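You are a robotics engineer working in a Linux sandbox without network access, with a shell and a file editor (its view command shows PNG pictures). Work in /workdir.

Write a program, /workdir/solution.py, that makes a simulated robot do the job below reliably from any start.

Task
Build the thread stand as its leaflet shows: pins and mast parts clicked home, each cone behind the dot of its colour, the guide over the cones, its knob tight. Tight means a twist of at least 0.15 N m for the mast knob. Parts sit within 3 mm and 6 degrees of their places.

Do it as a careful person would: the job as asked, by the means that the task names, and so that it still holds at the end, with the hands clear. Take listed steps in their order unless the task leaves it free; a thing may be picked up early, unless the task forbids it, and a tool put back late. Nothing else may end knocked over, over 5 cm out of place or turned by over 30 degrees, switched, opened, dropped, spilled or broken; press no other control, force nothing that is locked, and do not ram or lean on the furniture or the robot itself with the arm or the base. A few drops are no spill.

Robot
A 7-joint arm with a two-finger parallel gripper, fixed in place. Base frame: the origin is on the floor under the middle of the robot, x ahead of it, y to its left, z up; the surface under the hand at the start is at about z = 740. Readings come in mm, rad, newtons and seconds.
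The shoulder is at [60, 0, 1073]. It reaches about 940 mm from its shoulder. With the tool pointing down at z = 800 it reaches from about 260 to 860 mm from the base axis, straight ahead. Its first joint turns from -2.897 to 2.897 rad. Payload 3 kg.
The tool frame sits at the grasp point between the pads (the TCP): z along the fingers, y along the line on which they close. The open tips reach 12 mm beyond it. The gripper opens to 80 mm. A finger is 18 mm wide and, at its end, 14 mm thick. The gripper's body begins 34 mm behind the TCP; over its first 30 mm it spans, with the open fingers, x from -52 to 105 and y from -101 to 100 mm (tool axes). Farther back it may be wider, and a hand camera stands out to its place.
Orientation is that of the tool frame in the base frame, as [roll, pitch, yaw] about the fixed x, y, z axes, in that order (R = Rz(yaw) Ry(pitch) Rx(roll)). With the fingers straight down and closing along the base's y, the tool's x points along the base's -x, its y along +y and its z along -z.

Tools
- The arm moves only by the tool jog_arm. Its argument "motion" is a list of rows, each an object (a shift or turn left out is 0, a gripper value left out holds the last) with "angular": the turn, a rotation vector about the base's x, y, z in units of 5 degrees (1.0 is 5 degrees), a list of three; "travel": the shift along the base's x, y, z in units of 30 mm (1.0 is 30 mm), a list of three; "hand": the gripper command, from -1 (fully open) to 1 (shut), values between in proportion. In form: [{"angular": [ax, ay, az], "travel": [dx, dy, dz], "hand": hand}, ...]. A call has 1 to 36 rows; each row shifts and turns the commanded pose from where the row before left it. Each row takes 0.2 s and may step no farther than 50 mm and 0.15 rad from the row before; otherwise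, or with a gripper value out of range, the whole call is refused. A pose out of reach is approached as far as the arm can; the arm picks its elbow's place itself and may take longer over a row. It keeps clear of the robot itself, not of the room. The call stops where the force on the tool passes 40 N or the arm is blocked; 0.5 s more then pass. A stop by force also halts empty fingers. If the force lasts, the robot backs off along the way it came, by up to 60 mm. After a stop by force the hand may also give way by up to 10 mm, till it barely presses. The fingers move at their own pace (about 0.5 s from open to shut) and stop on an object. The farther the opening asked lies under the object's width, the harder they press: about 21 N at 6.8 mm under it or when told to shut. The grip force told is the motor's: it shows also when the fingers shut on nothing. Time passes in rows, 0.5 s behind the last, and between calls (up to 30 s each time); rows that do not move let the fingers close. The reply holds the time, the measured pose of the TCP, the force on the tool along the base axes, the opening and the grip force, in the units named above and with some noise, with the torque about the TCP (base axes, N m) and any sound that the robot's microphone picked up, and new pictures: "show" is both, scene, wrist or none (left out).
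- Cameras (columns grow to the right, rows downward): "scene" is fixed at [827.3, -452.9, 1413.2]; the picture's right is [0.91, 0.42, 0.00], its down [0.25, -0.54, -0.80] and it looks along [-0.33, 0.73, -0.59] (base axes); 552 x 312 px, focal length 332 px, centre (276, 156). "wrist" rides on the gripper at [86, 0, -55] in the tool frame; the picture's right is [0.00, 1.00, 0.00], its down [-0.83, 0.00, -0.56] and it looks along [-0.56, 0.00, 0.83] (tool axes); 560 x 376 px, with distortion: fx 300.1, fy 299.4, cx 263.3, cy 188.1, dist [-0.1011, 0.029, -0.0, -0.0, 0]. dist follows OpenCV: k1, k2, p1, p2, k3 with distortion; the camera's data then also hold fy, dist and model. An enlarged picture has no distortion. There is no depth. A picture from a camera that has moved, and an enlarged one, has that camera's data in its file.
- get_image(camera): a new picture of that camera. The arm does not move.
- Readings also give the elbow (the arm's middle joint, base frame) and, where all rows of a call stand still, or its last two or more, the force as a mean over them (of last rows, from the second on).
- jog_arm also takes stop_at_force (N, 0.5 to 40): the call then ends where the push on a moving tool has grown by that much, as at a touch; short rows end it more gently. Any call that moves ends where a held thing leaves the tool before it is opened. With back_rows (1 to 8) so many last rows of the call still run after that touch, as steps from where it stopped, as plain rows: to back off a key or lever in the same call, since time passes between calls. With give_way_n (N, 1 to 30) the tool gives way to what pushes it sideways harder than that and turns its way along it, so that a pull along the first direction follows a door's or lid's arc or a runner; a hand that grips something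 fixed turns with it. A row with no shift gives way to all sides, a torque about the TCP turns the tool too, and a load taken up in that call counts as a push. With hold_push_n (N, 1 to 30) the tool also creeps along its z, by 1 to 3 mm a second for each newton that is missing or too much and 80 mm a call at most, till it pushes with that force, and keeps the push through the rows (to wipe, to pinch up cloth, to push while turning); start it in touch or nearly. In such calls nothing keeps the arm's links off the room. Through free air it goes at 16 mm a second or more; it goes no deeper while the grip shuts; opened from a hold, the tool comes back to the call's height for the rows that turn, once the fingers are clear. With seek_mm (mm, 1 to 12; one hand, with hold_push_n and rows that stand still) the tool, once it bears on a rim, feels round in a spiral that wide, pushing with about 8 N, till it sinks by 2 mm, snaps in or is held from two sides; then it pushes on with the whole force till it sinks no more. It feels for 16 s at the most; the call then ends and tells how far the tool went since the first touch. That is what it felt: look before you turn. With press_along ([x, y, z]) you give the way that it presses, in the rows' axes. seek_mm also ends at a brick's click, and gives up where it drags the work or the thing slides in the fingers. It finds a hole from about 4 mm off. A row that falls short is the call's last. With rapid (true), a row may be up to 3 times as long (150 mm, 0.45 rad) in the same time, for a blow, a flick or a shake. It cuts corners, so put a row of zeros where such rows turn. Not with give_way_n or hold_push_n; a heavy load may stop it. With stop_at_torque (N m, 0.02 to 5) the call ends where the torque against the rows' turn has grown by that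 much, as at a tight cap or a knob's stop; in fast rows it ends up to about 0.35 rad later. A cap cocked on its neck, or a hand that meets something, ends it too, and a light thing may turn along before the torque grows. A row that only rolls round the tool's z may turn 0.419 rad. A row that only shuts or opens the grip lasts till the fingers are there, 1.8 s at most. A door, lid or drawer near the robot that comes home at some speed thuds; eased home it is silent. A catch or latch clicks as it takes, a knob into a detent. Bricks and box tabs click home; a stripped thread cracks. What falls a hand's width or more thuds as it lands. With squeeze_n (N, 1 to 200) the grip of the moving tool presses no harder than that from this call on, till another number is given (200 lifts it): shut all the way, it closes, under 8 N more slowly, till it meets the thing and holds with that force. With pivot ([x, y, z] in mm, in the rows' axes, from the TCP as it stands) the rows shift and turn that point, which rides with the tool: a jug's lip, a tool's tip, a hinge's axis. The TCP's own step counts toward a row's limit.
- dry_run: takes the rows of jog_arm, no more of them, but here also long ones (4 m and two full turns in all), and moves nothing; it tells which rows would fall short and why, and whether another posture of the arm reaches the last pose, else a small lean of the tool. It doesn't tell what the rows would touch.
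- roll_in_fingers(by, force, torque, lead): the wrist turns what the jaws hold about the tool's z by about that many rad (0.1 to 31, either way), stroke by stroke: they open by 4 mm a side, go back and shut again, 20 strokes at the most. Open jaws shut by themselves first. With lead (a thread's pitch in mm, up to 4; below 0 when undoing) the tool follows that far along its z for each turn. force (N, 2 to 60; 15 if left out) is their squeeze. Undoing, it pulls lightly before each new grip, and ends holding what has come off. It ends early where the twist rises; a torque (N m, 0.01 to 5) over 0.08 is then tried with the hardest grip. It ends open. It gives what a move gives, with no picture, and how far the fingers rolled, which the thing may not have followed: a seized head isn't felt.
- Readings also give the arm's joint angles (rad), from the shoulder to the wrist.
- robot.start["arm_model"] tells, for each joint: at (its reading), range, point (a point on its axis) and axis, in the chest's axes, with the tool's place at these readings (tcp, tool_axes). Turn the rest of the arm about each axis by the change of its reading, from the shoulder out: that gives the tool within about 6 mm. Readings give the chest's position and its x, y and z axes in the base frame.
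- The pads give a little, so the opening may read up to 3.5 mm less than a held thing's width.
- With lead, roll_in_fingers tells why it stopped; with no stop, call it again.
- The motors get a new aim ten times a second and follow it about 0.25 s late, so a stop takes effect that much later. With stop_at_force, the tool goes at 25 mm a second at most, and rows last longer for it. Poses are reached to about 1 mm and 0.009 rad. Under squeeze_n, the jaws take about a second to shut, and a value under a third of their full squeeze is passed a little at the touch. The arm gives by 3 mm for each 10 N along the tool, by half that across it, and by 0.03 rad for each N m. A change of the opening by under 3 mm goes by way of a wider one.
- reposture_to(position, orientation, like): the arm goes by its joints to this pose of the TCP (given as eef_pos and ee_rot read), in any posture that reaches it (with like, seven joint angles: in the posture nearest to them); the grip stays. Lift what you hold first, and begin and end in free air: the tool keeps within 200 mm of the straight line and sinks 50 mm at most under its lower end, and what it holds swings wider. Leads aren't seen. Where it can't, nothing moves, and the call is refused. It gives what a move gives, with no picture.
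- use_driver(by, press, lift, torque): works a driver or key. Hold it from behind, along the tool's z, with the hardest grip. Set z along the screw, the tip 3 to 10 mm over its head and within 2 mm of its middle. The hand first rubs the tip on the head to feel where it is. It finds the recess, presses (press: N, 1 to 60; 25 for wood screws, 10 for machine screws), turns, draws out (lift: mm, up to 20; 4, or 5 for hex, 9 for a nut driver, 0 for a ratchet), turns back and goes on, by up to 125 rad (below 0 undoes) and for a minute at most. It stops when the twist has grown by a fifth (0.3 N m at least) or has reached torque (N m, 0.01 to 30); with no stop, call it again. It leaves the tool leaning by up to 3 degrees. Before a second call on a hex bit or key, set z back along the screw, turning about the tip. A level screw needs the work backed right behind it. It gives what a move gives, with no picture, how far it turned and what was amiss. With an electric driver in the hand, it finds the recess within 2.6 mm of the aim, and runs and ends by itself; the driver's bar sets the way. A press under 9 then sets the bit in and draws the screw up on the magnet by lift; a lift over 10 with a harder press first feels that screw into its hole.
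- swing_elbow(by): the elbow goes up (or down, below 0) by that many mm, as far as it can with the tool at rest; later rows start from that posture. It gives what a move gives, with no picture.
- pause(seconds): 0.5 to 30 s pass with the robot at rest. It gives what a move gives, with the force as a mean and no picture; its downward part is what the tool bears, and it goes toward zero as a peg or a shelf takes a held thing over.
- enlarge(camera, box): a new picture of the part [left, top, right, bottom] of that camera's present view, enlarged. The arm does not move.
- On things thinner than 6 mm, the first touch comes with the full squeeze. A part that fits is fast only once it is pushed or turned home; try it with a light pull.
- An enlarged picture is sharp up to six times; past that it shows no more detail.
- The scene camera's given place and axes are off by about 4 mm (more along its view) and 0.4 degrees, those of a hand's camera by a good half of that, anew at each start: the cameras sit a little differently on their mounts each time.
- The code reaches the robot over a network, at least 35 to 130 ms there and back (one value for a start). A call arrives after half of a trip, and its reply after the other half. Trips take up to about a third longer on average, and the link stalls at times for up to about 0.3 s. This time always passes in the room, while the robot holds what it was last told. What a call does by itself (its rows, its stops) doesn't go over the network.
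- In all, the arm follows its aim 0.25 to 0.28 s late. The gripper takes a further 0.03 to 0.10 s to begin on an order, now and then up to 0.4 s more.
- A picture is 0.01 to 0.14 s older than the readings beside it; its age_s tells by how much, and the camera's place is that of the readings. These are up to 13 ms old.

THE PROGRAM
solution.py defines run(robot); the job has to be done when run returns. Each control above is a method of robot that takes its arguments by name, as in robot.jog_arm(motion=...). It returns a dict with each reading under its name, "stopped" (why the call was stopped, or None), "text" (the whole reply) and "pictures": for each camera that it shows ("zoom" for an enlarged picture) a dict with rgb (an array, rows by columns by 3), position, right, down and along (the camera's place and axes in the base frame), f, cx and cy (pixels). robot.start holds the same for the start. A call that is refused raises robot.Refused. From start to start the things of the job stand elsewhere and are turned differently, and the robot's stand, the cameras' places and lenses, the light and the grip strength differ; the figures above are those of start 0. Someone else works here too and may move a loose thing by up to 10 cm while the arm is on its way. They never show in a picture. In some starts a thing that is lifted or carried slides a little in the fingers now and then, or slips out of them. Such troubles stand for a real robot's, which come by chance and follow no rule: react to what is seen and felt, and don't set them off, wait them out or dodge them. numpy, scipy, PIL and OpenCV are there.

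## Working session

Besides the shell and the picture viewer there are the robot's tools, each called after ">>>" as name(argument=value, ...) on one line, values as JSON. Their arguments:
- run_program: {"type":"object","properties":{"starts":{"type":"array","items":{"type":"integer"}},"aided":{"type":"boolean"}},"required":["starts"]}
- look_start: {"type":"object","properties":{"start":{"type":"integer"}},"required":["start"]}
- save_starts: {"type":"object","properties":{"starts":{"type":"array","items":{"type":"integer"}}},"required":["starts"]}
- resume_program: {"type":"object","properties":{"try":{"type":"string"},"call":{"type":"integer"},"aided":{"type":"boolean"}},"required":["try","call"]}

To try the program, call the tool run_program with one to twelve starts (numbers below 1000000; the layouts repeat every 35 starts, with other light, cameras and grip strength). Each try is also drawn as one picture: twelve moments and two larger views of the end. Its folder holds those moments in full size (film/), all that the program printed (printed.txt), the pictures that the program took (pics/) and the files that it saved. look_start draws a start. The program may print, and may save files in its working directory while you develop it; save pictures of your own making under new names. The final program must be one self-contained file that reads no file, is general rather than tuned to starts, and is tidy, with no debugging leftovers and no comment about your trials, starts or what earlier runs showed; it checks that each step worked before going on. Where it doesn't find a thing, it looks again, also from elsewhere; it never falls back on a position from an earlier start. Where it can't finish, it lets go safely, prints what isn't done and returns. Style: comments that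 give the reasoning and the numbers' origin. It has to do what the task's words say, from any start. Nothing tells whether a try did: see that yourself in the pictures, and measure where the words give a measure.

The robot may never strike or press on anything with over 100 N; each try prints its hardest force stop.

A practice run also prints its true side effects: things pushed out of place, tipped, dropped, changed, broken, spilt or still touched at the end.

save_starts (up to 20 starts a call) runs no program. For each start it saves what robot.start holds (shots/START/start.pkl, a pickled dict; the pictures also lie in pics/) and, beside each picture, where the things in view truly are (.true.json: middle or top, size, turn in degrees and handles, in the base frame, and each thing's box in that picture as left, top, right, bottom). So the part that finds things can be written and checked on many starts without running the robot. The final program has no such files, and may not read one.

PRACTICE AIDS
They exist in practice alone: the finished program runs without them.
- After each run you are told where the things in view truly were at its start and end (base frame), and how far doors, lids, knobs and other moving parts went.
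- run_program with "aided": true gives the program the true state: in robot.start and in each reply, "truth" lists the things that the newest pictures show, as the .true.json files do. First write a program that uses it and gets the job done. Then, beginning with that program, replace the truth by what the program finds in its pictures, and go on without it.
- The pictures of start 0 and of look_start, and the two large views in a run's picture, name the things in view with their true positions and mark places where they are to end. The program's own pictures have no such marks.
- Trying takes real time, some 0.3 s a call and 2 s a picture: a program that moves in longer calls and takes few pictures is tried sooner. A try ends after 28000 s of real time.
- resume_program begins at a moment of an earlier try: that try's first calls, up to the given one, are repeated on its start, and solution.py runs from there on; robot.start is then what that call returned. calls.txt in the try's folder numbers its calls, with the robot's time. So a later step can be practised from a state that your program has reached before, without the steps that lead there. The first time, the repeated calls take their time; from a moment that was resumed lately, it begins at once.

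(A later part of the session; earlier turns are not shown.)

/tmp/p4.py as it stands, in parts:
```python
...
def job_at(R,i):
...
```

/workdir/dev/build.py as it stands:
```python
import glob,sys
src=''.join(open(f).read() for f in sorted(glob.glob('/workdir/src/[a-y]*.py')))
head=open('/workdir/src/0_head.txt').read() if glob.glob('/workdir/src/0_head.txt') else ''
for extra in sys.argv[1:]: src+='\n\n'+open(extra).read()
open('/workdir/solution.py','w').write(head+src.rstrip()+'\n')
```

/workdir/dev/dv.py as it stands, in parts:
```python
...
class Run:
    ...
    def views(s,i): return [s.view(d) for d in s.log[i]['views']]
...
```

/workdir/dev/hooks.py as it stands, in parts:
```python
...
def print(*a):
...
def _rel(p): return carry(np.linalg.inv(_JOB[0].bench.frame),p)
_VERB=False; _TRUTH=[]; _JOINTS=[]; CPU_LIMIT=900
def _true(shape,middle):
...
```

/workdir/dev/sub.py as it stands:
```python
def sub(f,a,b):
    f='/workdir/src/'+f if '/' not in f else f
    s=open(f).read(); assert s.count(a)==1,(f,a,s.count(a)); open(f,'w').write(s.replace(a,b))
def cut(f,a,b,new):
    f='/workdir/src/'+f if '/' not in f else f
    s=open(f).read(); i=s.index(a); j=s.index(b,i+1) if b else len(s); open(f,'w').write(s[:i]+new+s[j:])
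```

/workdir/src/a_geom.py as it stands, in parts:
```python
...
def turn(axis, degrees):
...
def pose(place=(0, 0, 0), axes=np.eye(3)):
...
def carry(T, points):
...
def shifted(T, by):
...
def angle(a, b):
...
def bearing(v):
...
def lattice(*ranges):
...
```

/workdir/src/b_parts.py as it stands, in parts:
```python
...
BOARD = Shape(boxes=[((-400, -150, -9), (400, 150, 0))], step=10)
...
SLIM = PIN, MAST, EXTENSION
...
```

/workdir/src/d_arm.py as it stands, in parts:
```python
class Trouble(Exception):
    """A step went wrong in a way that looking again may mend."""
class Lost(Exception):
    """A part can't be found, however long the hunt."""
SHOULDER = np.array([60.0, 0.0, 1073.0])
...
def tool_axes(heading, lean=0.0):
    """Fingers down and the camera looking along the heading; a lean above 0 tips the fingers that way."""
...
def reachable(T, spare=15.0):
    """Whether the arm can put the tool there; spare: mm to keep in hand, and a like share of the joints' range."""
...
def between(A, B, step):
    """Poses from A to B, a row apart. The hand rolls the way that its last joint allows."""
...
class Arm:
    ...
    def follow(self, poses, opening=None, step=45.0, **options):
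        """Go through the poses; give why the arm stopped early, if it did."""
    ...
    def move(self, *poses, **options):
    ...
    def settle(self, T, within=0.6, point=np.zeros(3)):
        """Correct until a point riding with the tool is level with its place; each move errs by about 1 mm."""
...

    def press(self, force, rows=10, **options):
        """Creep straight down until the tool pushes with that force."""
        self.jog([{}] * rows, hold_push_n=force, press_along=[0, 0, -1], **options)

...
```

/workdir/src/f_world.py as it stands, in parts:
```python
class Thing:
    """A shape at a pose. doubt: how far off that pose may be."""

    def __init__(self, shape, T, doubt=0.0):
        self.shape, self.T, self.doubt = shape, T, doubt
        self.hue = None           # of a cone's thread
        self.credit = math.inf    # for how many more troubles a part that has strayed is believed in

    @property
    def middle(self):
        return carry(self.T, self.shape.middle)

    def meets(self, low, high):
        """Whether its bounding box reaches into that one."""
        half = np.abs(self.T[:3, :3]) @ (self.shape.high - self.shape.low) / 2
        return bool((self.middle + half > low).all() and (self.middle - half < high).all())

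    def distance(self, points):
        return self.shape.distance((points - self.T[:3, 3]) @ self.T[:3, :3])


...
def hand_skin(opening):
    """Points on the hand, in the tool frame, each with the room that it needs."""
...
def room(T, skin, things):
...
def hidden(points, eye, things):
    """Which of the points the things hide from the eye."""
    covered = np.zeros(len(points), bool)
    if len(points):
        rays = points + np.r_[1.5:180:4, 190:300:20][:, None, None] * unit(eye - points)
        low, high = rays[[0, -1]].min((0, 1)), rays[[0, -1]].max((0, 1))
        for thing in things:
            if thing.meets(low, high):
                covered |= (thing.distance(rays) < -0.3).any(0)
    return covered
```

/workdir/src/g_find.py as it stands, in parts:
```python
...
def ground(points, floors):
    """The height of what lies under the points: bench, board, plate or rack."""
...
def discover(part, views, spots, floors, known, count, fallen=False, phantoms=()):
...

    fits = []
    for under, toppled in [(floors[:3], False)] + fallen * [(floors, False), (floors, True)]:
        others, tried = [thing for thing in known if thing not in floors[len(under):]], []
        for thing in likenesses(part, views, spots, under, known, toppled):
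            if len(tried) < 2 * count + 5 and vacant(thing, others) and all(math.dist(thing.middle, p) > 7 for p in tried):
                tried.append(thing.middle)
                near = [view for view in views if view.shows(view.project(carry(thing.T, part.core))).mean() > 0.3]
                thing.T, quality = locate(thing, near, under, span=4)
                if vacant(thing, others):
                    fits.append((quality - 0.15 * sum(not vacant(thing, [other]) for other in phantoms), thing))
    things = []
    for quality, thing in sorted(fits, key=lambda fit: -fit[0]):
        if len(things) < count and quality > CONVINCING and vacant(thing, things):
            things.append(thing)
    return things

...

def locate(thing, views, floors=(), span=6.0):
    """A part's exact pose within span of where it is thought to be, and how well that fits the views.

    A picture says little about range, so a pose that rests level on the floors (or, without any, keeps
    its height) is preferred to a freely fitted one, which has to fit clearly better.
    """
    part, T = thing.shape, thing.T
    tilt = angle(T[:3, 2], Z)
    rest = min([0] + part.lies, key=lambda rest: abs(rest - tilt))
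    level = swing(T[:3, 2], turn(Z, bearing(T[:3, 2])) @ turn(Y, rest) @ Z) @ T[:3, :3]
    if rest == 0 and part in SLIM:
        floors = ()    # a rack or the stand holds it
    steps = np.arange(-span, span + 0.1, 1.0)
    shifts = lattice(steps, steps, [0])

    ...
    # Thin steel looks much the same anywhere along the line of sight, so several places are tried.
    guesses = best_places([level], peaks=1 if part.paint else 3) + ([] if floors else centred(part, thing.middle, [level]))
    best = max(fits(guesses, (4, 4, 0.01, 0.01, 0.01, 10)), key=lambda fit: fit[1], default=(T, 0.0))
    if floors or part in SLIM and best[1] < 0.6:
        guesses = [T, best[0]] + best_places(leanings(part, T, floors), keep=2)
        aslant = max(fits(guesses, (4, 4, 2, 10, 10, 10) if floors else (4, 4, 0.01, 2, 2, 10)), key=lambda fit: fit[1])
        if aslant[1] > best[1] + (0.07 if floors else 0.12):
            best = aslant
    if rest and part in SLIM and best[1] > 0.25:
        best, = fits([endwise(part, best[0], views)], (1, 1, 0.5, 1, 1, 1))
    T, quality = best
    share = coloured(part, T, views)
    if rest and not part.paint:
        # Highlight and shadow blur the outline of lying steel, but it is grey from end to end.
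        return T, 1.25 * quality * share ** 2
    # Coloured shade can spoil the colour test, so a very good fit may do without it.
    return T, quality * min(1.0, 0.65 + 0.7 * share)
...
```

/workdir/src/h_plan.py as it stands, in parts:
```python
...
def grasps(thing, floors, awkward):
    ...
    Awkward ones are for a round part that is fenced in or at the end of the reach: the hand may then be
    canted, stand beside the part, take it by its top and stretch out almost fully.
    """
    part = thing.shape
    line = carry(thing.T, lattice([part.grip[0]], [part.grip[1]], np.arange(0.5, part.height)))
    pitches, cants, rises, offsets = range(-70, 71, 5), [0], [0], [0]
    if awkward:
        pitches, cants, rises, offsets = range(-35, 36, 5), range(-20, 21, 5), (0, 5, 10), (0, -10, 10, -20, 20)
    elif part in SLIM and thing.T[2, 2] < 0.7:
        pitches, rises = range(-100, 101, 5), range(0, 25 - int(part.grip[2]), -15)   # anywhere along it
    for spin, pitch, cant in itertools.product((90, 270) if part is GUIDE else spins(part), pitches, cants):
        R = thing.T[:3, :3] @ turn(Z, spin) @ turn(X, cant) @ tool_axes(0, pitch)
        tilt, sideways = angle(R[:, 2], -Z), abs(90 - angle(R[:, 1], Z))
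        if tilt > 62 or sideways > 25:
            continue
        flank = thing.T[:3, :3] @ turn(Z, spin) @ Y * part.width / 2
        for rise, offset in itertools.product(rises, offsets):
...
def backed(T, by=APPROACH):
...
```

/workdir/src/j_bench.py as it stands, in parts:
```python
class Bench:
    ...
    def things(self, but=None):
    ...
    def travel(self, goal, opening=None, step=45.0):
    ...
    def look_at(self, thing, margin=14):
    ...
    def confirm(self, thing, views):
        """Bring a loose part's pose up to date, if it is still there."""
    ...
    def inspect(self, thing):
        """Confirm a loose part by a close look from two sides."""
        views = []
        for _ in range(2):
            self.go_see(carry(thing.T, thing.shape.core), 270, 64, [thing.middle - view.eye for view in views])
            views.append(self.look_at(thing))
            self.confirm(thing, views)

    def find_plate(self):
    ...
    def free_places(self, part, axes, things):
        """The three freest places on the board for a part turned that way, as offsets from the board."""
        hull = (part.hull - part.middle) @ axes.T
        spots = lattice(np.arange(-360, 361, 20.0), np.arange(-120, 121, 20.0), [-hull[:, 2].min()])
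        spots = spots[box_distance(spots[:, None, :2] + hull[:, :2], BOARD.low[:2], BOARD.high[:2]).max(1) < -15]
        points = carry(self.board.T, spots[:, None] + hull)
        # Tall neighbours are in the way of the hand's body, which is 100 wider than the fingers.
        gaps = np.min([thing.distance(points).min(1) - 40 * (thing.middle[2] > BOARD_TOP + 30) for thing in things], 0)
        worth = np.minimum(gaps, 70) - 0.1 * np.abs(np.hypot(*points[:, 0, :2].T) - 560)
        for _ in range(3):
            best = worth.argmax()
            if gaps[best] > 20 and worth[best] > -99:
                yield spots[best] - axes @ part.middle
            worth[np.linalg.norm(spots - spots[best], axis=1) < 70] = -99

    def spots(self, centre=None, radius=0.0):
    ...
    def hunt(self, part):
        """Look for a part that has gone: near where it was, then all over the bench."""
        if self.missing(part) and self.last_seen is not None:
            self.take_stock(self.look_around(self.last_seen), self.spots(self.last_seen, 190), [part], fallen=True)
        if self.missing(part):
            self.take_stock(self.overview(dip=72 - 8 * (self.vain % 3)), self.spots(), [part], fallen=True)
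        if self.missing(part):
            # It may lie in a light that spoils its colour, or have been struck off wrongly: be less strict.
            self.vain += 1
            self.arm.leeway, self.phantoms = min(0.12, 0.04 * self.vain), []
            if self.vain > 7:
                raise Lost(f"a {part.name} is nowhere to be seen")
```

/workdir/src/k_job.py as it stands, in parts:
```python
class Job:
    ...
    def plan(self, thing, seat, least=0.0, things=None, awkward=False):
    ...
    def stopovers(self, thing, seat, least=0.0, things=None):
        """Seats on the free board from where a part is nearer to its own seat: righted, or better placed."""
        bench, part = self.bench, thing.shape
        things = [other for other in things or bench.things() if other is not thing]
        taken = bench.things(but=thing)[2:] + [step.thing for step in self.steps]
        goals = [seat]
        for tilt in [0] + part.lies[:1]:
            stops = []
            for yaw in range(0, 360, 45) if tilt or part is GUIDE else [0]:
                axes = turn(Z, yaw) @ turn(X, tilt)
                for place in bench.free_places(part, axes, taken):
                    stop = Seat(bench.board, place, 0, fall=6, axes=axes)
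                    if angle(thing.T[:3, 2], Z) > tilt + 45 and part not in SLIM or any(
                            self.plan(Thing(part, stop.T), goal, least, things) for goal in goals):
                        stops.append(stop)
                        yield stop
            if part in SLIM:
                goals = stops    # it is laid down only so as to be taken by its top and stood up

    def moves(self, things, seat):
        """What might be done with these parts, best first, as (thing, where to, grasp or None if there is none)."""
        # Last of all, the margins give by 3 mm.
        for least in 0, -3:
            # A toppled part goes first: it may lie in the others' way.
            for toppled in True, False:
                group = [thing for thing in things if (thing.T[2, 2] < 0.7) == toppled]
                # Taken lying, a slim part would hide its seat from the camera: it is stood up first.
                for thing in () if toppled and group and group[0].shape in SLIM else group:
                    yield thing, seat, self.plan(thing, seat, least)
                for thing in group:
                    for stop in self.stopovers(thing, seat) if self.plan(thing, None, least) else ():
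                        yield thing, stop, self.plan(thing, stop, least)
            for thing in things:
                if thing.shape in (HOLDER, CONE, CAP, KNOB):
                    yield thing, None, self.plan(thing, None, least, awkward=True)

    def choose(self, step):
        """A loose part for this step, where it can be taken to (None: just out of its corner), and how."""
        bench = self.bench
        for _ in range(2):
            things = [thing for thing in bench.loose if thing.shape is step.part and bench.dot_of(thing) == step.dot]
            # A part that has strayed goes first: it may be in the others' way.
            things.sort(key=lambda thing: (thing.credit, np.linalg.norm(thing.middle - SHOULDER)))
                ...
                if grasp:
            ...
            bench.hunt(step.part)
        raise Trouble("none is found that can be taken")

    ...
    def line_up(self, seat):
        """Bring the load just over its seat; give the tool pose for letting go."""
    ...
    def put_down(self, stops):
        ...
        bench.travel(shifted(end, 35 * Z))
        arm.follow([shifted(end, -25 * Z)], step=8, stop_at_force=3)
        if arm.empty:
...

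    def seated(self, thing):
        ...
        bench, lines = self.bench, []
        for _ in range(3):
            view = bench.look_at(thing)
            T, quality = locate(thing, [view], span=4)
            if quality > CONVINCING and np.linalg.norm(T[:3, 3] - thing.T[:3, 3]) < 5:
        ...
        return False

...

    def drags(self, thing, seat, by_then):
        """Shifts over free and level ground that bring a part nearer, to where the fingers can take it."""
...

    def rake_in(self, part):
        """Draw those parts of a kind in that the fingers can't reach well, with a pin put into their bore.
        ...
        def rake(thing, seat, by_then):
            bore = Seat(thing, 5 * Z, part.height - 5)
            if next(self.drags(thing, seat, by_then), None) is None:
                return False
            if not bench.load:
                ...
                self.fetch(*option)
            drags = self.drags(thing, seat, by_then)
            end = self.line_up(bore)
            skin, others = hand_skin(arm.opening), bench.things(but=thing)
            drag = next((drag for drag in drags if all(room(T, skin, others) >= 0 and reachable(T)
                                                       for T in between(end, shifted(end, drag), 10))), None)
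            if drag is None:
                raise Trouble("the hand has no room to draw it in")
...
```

```bash
cd /workdir; cp -r src /tmp/src_023; cat > /tmp/e.py <<'EOF'
exec(open('/workdir/dev/sub.py').read())
sub('g_find.py','''thing.T, quality = locate(thing, near, under, span=4)''','''thing.T, quality = locate(thing, near, under, span=4, ends=True)''')
sub('g_find.py','''def locate(thing, views, floors=(), span=6.0):''','''def locate(thing, views, floors=(), span=6.0, ends=False):''')
sub('g_find.py','''    its height) is preferred to a freely fitted one, which has to fit clearly better.
''','''    its height) is preferred to a freely fitted one, which has to fit clearly better.
    ends: whether it is still open which way round, and where along itself, a toppled slim part lies.
''')
sub('g_find.py','''    if rest and part in SLIM and best[1] > 0.25:''','''    if ends and rest and part in SLIM and best[1] > 0.25:''')
sub('j_bench.py','''            views.append(self.look_at(thing))
            self.confirm(thing, views)
''','''            views.append(self.look_at(thing, 30))
            self.confirm(thing, views)
        if thing.shape in SLIM and thing.toppled:
            thing.T = locate(thing, views, self.floors, span=2, ends=True)[0]
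''')
sub('f_world.py','''    def meets(self''','''    @property
    def toppled(self):
        return self.T[2, 2] < 0.7

    def meets(self''')
sub('h_plan.py','''part in SLIM and thing.T[2, 2] < 0.7''','''part in SLIM and thing.toppled''')
sub('k_job.py','''if (thing.T[2, 2] < 0.7) == toppled]''','''if thing.toppled == toppled]''')
sub('j_bench.py','''        """Look for a part that has gone: near where it was, then all over the bench."""
''','''        """Look for a part that has gone: near where it was, then all over the bench."""
        known = list(self.loose)
''')
sub('j_bench.py','''                raise Lost(f"a {part.name} is nowhere to be seen")''','''                raise Lost(f"a {part.name} is nowhere to be seen")
        for thing in self.loose[len(known):]:
            if part in SLIM and thing.toppled:
                self.inspect(thing)''')
sub('j_bench.py','''        known = list(self.loose)
''','''        known = len(self.loose)
''')
sub('j_bench.py','self.loose[len(known):]','self.loose[known:]')
sub('j_bench.py','''        for _ in range(3):
            best = worth.argmax()''','''        if part in SLIM:
            worth -= np.maximum(0, part.height + BOARD.low[1] - spots[:, 1])   # it may fall over, and off the bench
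        for _ in range(3):
            best = worth.argmax()''')
sub('j_bench.py','''if gaps[best] > 20 and worth[best] > -99:''','''if gaps[best] > 20 and worth[best] > -np.inf:''')
sub('j_bench.py','''axis=1) < 70] = -99''','''axis=1) < 70] = -np.inf''')
sub('j_bench.py','''        for _ in range(3):
            best = worth.argmax()
            if gaps[best] > 20 and worth[best] > -np.inf:''','''        worth[gaps < 20] = -np.inf
        for _ in range(3):
            best = worth.argmax()
            if worth[best] > -np.inf:''')
cut('k_job.py','    def drags(self','    def rake_in','''    def drags(self, thing, bearings, margin, seat=None, things=None):
        """Shifts over free and level ground, shortest first, that bring a part to where the fingers can take it."""
        hull, others = carry(thing.T, thing.shape.hull), self.bench.things(but=thing)
        for length, way in lattice(range(20, 161, 10), bearings):
            drag = turn(Z, way) @ X * length
            steps = np.linspace(0, 1, 12)[1:, None, None] * drag
            if (not np.ptp(ground((hull + thing.middle) / 2 + steps, self.bench.floors))
                    and min(other.distance(hull + steps + 4 * Z).min() for other in others) > margin
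                    and self.plan(Thing(thing.shape, shifted(thing.T, drag)), seat, 4, things and things)):
                yield drag

    def can_drag(self, thing, T, drag, opening):
        """Whether the hand has reach and room for drawing a part along from that tool pose."""
        skin, others = hand_skin(opening), self.bench.things(but=thing)
        return all(reachable(U) and room(U, skin, others) >= 0 for U in [T] + between(T, shifted(T, drag), 10))

    def coax(self, thing):
        """Draw a low part out of its corner with the shut fingertips pressed on top of it; they are 12 past the TCP."""
        arm, bench = self.arm, self.bench
        top = np.r_[thing.middle[:2], carry(thing.T, thing.shape.hull)[:, 2].max() + 12]
        for drag in self.drags(thing, bearing(thing.T[:3, 2]) + np.arange(0, 360, 30), -1.5, None, bench.things(but=thing)):
            for T in (pose(top, tool_axes(bearing(drag) + by)) for by in range(0, 360, 90)):
                if self.can_drag(thing, T, drag, 0):
                    bench.travel(backed(T), 0)
                    arm.settle(backed(T, 20))
                    arm.follow([shifted(T, -6 * Z)], step=8, stop_at_force=3)
                    arm.follow([shifted(arm.T, drag)], step=6, hold_push_n=3)
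                    thing.T, thing.credit = shifted(thing.T, drag), 4
                    arm.move(backed(arm.T), step=15)
                    raise Trouble("it had to be drawn out of its corner")

''')
sub('k_job.py','seat, 4, things and things)','seat, 4, things)')
sub('k_job.py','seat=None, things=None):\n        """Shifts','seat, things):\n        """Shifts')
sub('k_job.py','''            if next(self.drags(thing, seat, by_then), None) is None:
                return False''','''            inward = bearing(SHOULDER - thing.middle) + np.array([0, -20, 20, -40, 40, -60, 60, -80, 80])
            if next(self.drags(thing, inward, 3, seat, by_then), None) is None:
                return False''')
cut('k_job.py','            drags = self.drags(thing, seat, by_then)','            if drag is None:','''            end = self.line_up(bore)
            drag = next((drag for drag in self.drags(thing, inward, 3, seat, by_then)
                         if self.can_drag(thing, end, drag, arm.opening)), None)
''')
sub('k_job.py','''        raise Trouble("none is found that can be taken")''','''        for thing in things:
            if thing.toppled or thing.shape.height < 40:
                self.coax(thing)
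        raise Trouble("none is found that can be taken")''')
EOF
python3 /tmp/e.py; cat /tmp/p4.py; grep -n "def bearing" -A4 src/a_geom.py; grep -n "def finger_boxes" -A10 src/*.py
```

```text
exec(open('/workdir/dev/dv.py').read())
class FA:
    T=pose((500,0,1100),FINGERS_DOWN); opening=80
def job_at(R,i):
    e=R.log[i]; j=Job.__new__(Job); j.arm=FA(); j.bench=b=Bench(j.arm); j.avoid=[]; j.troubles=(Trouble,)
    b.frame=R.frame; b.floors=fl=[ut(t) for t in e['floors']]; b.board,b.plate=fl[1],fl[2]
    th=ut(e['thing'])
    for t in [th]+[ut(t) for t in e['others']]:
        if t.shape in PARTS: (b.built if t.doubt==.5 else b.loose).append(t)
        elif t.shape not in (PLATE,BOARD,PIN_RACK,MAST_RACK) and abs(t.shape.low[0]+212)<1: b.fixed.append(t)
    j.steps=j.leaflet(); return j,th,useat(e['seat'])
def one(a):
    s,i=a; R=Run('022_start%d'%s); j,th,seat=job_at(R,i); t=time.time(); rel=lambda p:carry(np.linalg.inv(R.frame),p).round(); n=0
    for thing,st,g in j.moves([th],seat):
        n+=1
        if g: break
    print(s,i,th.shape.name,rel(th.middle),n,'%.0fs'%(time.time()-t),*(('NONE',) if not g else ('seat' if st is seat else ('stop',rel(st.T[:3,3]),round(angle(st.T[:3,2],Z))),g.way,g.grounded,'tilt %.0f'%angle(g.T[:3,2],-Z))),flush=True)
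from multiprocessing import Pool
if __name__=='__main__':
  with Pool(2) as p: p.map(one,[(1,13),(1,36),(1,82),(1,118),(2,13),(2,37),(2,59),(3,42),(3,79),(5,13),(5,44),(5,66),(5,105)],1)
57:def bearing(v):
58-    return np.degrees(np.arctan2(v[1], v[0]))
59-
60-
61-def wrap(degrees, period=360):
src/a_geom.py:170:def finger_boxes(opening):
src/a_geom.py-171-    """Both fingers in the tool frame: an 18 mm wide tip 14 mm thick, then a thicker root."""
src/a_geom.py-172-    boxes = []
src/a_geom.py-173-    for side in (-1, 1):
src/a_geom.py-174-        for half, inner, outer, z0, z1 in ((9, 0, 14, -9, 12), (10, 4, 21, -21, -9), (11, 6, 28, -36, -21)):
src/a_geom.py-175-            ys = sorted([side * (opening / 2 + inner), side * (opening / 2 + outer)])
src/a_geom.py-176-            boxes.append(((-half, ys[0], z0), (half, ys[1], z1)))
src/a_geom.py-177-    return boxes
src/a_geom.py-178-
src/a_geom.py-179-
```

```bash
cd /workdir; export OMP_NUM_THREADS=1; python3 dev/build.py dev/hooks.py; head -20 dev/dv.py | cut -c1-200; grep -E "plan [0-9]+ .* NONE" runs/023_start2/trace.txt | awk '{print $4,$5,$6}' | tr '\n' ';' | cut -c1-600; echo;  grep -E "plan [0-9]+ .* NONE" runs/023_start6/trace.txt | awk '{print $4,$5,$6}' | tr '\n' ';' | cut -c1-400; echo; grep -B8 -A3 "force on the tool passed\|40 N" runs/023_start2/trace.txt | cut -c1-200 | head -40; grep -n "stopped" runs/023_start2/trace.txt | cut -c1-220 | head
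```

```text
import sys,pickle,glob,json,time; sys.path.insert(0,'/workdir/dev')
import os
os.system("rm -f /workdir/pics/a.png")
from mont import mont
for f in sorted(glob.glob('/workdir/src/[a-y]*.py')): exec(compile(open(f).read(),f,'exec'))
np.set_printoptions(precision=2,suppress=True,linewidth=170)
def uv(u,v,z): return np.array([(u+v)*.70711,(v-u)*.70711,z])
def touv(p): return np.round([(p[0]-p[1])*.70711,(p[0]+p[1])*.70711,p[2]],2)
def toolpose(r): return pose(r['eef_pos'],Rotation.from_euler('xyz',r['ee_rot']).as_matrix())
def draw(view,items,up=1,crop=None):
    im=np.clip(view.rgb*(235/max(1,np.percentile(view.rgb,99.7))),0,255).astype(np.uint8)
    im=cv2.resize(im,None,fx=up,fy=up,interpolation=cv2.INTER_CUBIC)
    for sh,T in items:
        _,px,_=view.outline(sh,T)
        for q,s in zip(px,view.shows(px)):
            if np.abs(q).max()<5000: cv2.circle(im,tuple(np.round(((q+.5)*up-.5)*16).astype(int)),14,(255,0,0) if s else (0,160,255),-1,cv2.LINE_AA,4)
    return im
def load(run):
    L=pickle.load(open(f'/workdir/runs/{run}/log.pkl','rb'))
    return L,{t:[View(p,L['mount'],T,o) for tag,p,T,o in L['log'] if tag==t] for t in ('first','cal','survey')}
26 pin 0;38 pin 0.0;42 pin 0;52 pin 0.0;53 pin -3;54 pin 0;85 mast extension;86 mast extension;90 mast extension;91 mast extension;95 mast extension;96 mast extension;100 mast extension;101 mast extension;105 mast extension;106 mast extension;110 mast extension;111 mast extension;115 mast extension;116 mast extension;120 mast extension;121 mast extension;126 mast extension;127 mast extension;131 mast extension;132 mast extension;136 mast extension;137 mast extension;141 mast extension;142 mast extension;146 mast extension;147 mast extension;151 mast extension;152 mast extension;156 mast extens

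58 black mast;59 black mast;63 black mast;64 black mast;68 black mast;69 black mast;73 black mast;74 black mast;78 black mast;79 black mast;83 black mast;84 black mast;88 black mast;89 black mast;93 black mast;94 black mast;99 black mast;100 black mast;104 black mast;105 black mast;109 black mast;110 black mast;114 black mast;115 black mast;119 black mast;120 black mast;124 black mast;125 black ma

  [121 215s] plan 33 pin 0.0  BOARD roll 187 tilt 5 side 1 pitch -85 open 23 0.6s
  [139 237s] held 34 q72/72 foot [-81.5   0.2  13.2] d [-0.1  0.1 -0.4] turn 0.6 w8.3 TRUE [ 0.2  0.  -0.3] 91 -50.0 y39
pin: there is no place to put it down
  [141 240s] plan 35 pin 0.0  PLATE roll 192 tilt 0 side 0 pitch 0 open 23 0.3s
  [141 240s] plan 36 pin 0.0  PLATE roll 189 tilt 0 side -0 pitch 0 open 23 0.3s
  [141 240s] plan 37 pin 0.0  PLATE roll 192 tilt 0 side -0 pitch 0 open 23 0.2s
  [141 240s] plan 38 pin 0.0  BOARD NONE 1.3s
  [141 240s] plan 39 pin 0.0  BOARD roll -101 tilt 10 side 0 pitch 80 open 23 0.4s
  [143 249s] ! jog_arm stopped in row 6: the force on the tool passed its limit at 40 N (the readings are from after the stop); the commanded pose is now the measured one  at [644.  130.4 762.1] F [-0
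  [145 254s] plan 40 pin 0  None roll -101 tilt 0 side 0 pitch 90 open 23 0.4s
  [145 254s] plan 41 pin 0.0  PLATE roll 72 tilt 0 side -0 pitch 0 open 23 0.5s
  [145 254s] plan 42 pin 0  BOARD NONE 2.2s
51:  [143 249s] ! jog_arm stopped in row 6: the force on the tool passed its limit at 40 N (the readings are from after the stop); the commanded pose is now the measured one  at [644.  130.4 762.1] F [-0.6  0.2 -0.3] w 8
98:  [230 368s] ! jog_arm stopped in row 7: it sank and bears again, or is held from two sides; the commanded pose is now the measured one heard: snap at [526.7 488.9 862.6] F [ 0.4 -0.5 -0.3] w 16.6 
99:  [230 369s] press 8 {'rows': 36, 'seek_mm': 4} snap foot [  2.7  55.9 -21.4] F [ 0.4 -0.5 -0.3] stopped in row 7: it sank and bears again, or is held from two sides; the commanded pose is now the measured one
```

```bash
cd /workdir; export OMP_NUM_THREADS=1; cat > /tmp/e.py <<'EOF'
exec(open('/workdir/dev/sub.py').read())
sub('d_arm.py','''    def press(self''','''    def touch_down(self, T, beyond):
        """Sink to a pose, or up to that far beyond it, till the tool touches something; slowly near the end."""
        if not self.follow([shifted(T, 8 * Z)], step=8, stop_at_force=3):
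            self.follow([shifted(T, -beyond * Z)], step=2.5, stop_at_force=3)

    def press(self''')
sub('k_job.py','arm.follow([shifted(end, -25 * Z)], step=8, stop_at_force=3)','arm.touch_down(end, 25)')
sub('k_job.py','arm.follow([shifted(T, -6 * Z)], step=8, stop_at_force=3)','arm.touch_down(T, 6)')
EOF
python3 /tmp/e.py
cat > /tmp/p5.py <<'EOF'
exec(open('/tmp/p4.py').read().split('def one')[0])
def one(a):
    r,i=a; R=Run(r); j,th,seat=job_at(R,i); t=time.time(); rel=lambda p:carry(np.linalg.inv(R.frame),p).round(); n=0
    if j.plan(th,None,-3): print(r,i,'plannable'); return
    thing=th; res=None
    top = np.r_[thing.middle[:2], carry(thing.T, thing.shape.hull)[:, 2].max() + 12]
    for drag in j.drags(thing, bearing(thing.T[:3, 2]) + np.arange(0, 360, 30), -1.5, None, j.bench.things(but=thing)):
        n+=1
        for T in (pose(top, tool_axes(bearing(drag) + by)) for by in range(0, 360, 90)):
            if j.can_drag(thing, T, drag, 0): res=drag@R.frame[:3,:3]; break
        if res is not None: break
    print(r,i,th.shape.name,rel(th.T[:3,3]),rel(th.middle),n,res,'%.0fs'%(time.time()-t),flush=True)
from multiprocessing import Pool
with Pool(2) as p: p.map(one,[('023_start2',91),('023_start6',64)]+[('022_start%d'%s,i) for s,i in [(1,13),(1,36),(1,82),(1,118),(2,13),(2,37),(2,59),(3,42),(3,79),(5,13),(5,44),(5,66),(5,105)]],1)
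EOF
timeout 500 python3 /tmp/p5.py
```

```text
022_start1 36 plannable
022_start1 82 plannable
022_start1 118 mast extension [177.  31. -12.] [234.  32. -13.] 2 None 1s
022_start1 13 pin [267. 168. -26.] [206. 165. -26.] 0 None 12s
022_start5 66 plannable
022_start5 105 mast extension [172. -34. -21.] [229. -28. -21.] 7 None 2s
022_start2 13 plannable
022_start2 37 plannable
022_start2 59 plannable
022_start3 42 plannable
022_start3 79 plannable
022_start5 13 plannable
022_start5 44 pin [-61. 179. -30.] [ -1. 191. -30.] 0 None 34smultiprocessing.pool.RemoteTraceback: 
"""
Traceback (most recent call last):
  File "/tmp/p5.py", line 3, in one
    r,i=a; R=Run(r); j,th,seat=job_at(R,i); t=time.time(); rel=lambda p:carry(np.linalg.inv(R.frame),p).round(); n=0
                               ~~~~~~^^^^^
  File "<string>", line 11, in job_at
  File "<string>", line 56, in useat
TypeError: cannot unpack non-iterable NoneType object
"""

The above exception was the direct cause of the following exception:

Traceback (most recent call last):
  File "/tmp/p5.py", line 14, in <module>
    with Pool(2) as p: p.map(one,[('023_start2',91),('023_start6',64)]+[('022_start%d'%s,i) for s,i in [(1,13),(1,36),(1,82),(1,118),(2,13),(2,37),(2,59),(3,42),(3,79),(5,13),(5,44),(5,66),(5,105)]],1)
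                       ~~~~~^^^^^^^^^^^^^^^^^^^^^^^^^^^^^^^^^^^^^^^^^^^^^^^^^^^^^^^^^^^^^^^^^^^^^^^^^^^^^^^^^^^^^^^^^^^^^^^^^^^^^^^^^^^^^^^^^^^^^^^^^^^^^^^^^^^^^^^^^^^^^^^^^^^^^^^^^^^^^^^^^^^^^^^^^^^^^
TypeError: cannot unpack non-iterable NoneType object
```

```bash
cd /workdir; export OMP_NUM_THREADS=1; cat > /tmp/e.py <<'EOF'
exec(open('/workdir/dev/sub.py').read())
cut('k_job.py','    def coax(self','    def rake_in','''    def coaxings(self, thing):
        """Tool poses with the shut fingertips, 12 past the TCP, on top of a part, each with a drag that frees it."""
        part = thing.shape
        top = np.r_[thing.middle[:2], carry(thing.T, part.hull)[:, 2].max() + 12]
        along = turn(Z, bearing(thing.T[:3, 2]))
        places = top + lattice(np.array([0, -0.3, 0.3]) * part.height * thing.toppled, (0, -6, 6), [0]) @ along.T
        for drag in self.drags(thing, bearing(along[:, 0]) + np.arange(0, 360, 30), -1.5, None, self.bench.things(but=thing)):
            for place, by, lean in itertools.product(places, range(0, 360, 90), (0, -25, 25)):
                T = pose(place, tool_axes(bearing(drag) + by, lean))
                T = shifted(T, 12 * (-Z - T[:3, 2]) + 9 * abs(T[2, 0]) * Z)
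                if self.can_drag(thing, T, drag, 0):
                    yield T, drag

    def coax(self, thing):
        """Draw a low part out of its corner by pressing lightly on it."""
        arm = self.arm
        for T, drag in self.coaxings(thing):
            self.bench.travel(shifted(T, 50 * Z), 0)
            arm.settle(shifted(T, 20 * Z))
            arm.touch_down(T, 6)
            arm.follow([shifted(arm.T, drag)], step=6, hold_push_n=3, press_along=[0, 0, -1])
            thing.T, thing.credit = shifted(thing.T, drag), 4
            arm.move(shifted(arm.T, 50 * Z), step=15)
            raise Trouble("it had to be drawn out of its corner")

''')
EOF
python3 /tmp/e.py
sed -i 's/useat(e\[.seat.\])$/e["seat"] and useat(e["seat"])/' /tmp/p4.py
cat > /tmp/p5.py <<'EOF'
exec(open('/tmp/p4.py').read().split('def one')[0])
def one(a):
    r,i=a; R=Run(r); j,th,seat=job_at(R,i); t=time.time(); rel=lambda p:carry(np.linalg.inv(R.frame),p).round(); n=0
    if j.plan(th,None,-3): print(r,i,'plannable'); return
    res=next(j.coaxings(th),None)
    print(r,i,th.shape.name,rel(th.T[:3,3]),rel(th.middle),res and (rel(res[0][:3,3]),angle(res[0][:3,2],-Z),res[1]@R.frame[:3,:3]),'%.0fs'%(time.time()-t),flush=True)
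from multiprocessing import Pool
with Pool(2) as p: p.map(one,[('023_start2',91),('023_start6',64)]+[('022_start%d'%s,i) for s,i in [(1,13),(1,118),(5,44),(5,105)]],1)
EOF
timeout 500 python3 /tmp/p5.py
```

```text
023_start6 64 black mast [154.  34. -15.] [221.  34. -17.] None 0s
023_start2 91 mast extension [195.  50. -22.] [251.  48. -22.] (array([217.,  43.,  -5.]), np.float64(0.0), array([-49.97,   1.6 ,  -0.06])) 1s
022_start1 118 mast extension [177.  31. -12.] [234.  32. -13.] (array([234.,  38.,   6.]), np.float64(0.0), array([-30.  ,  -0.44,  -0.  ])) 1s
022_start1 13 pin [267. 168. -26.] [206. 165. -26.] None 12s
022_start5 105 mast extension [172. -34. -21.] [229. -28. -21.] (array([195., -32.,  -4.]), np.float64(0.0), array([-18.27,   8.13,   0.01])) 0s
022_start5 44 pin [-61. 179. -30.] [ -1. 191. -30.] None 38s
```

```bash
cd /workdir; export OMP_NUM_THREADS=1; sed -i 's/np.arange(0, 360, 30), -1.5, None/np.arange(0, 360, 30), -3.5, None/' src/k_job.py; sed -i 's/^_VERB=False; _TRUTH=\[\]; _JOINTS=\[\]; CPU_LIMIT=900/_VERB=False; _TRUTH=[]; _JOINTS=[]; CPU_LIMIT=1100/' dev/hooks.py; python3 dev/build.py dev/hooks.py; python3 -c "import ast;ast.parse(open('solution.py').read())"; tail -5 solution.py | cut -c1-100
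```

```text
def run(robot):
    try: _run(_Robot(robot))
    except Exception: print('CRASH',traceback.format_exc())
    j=_JOB[0]
    pickle.dump(dict(joints=_JOINTS,truth=_TRUTH,frame=j.bench.frame,log=_LOG,pics={i:(p,c) for i,p,
```

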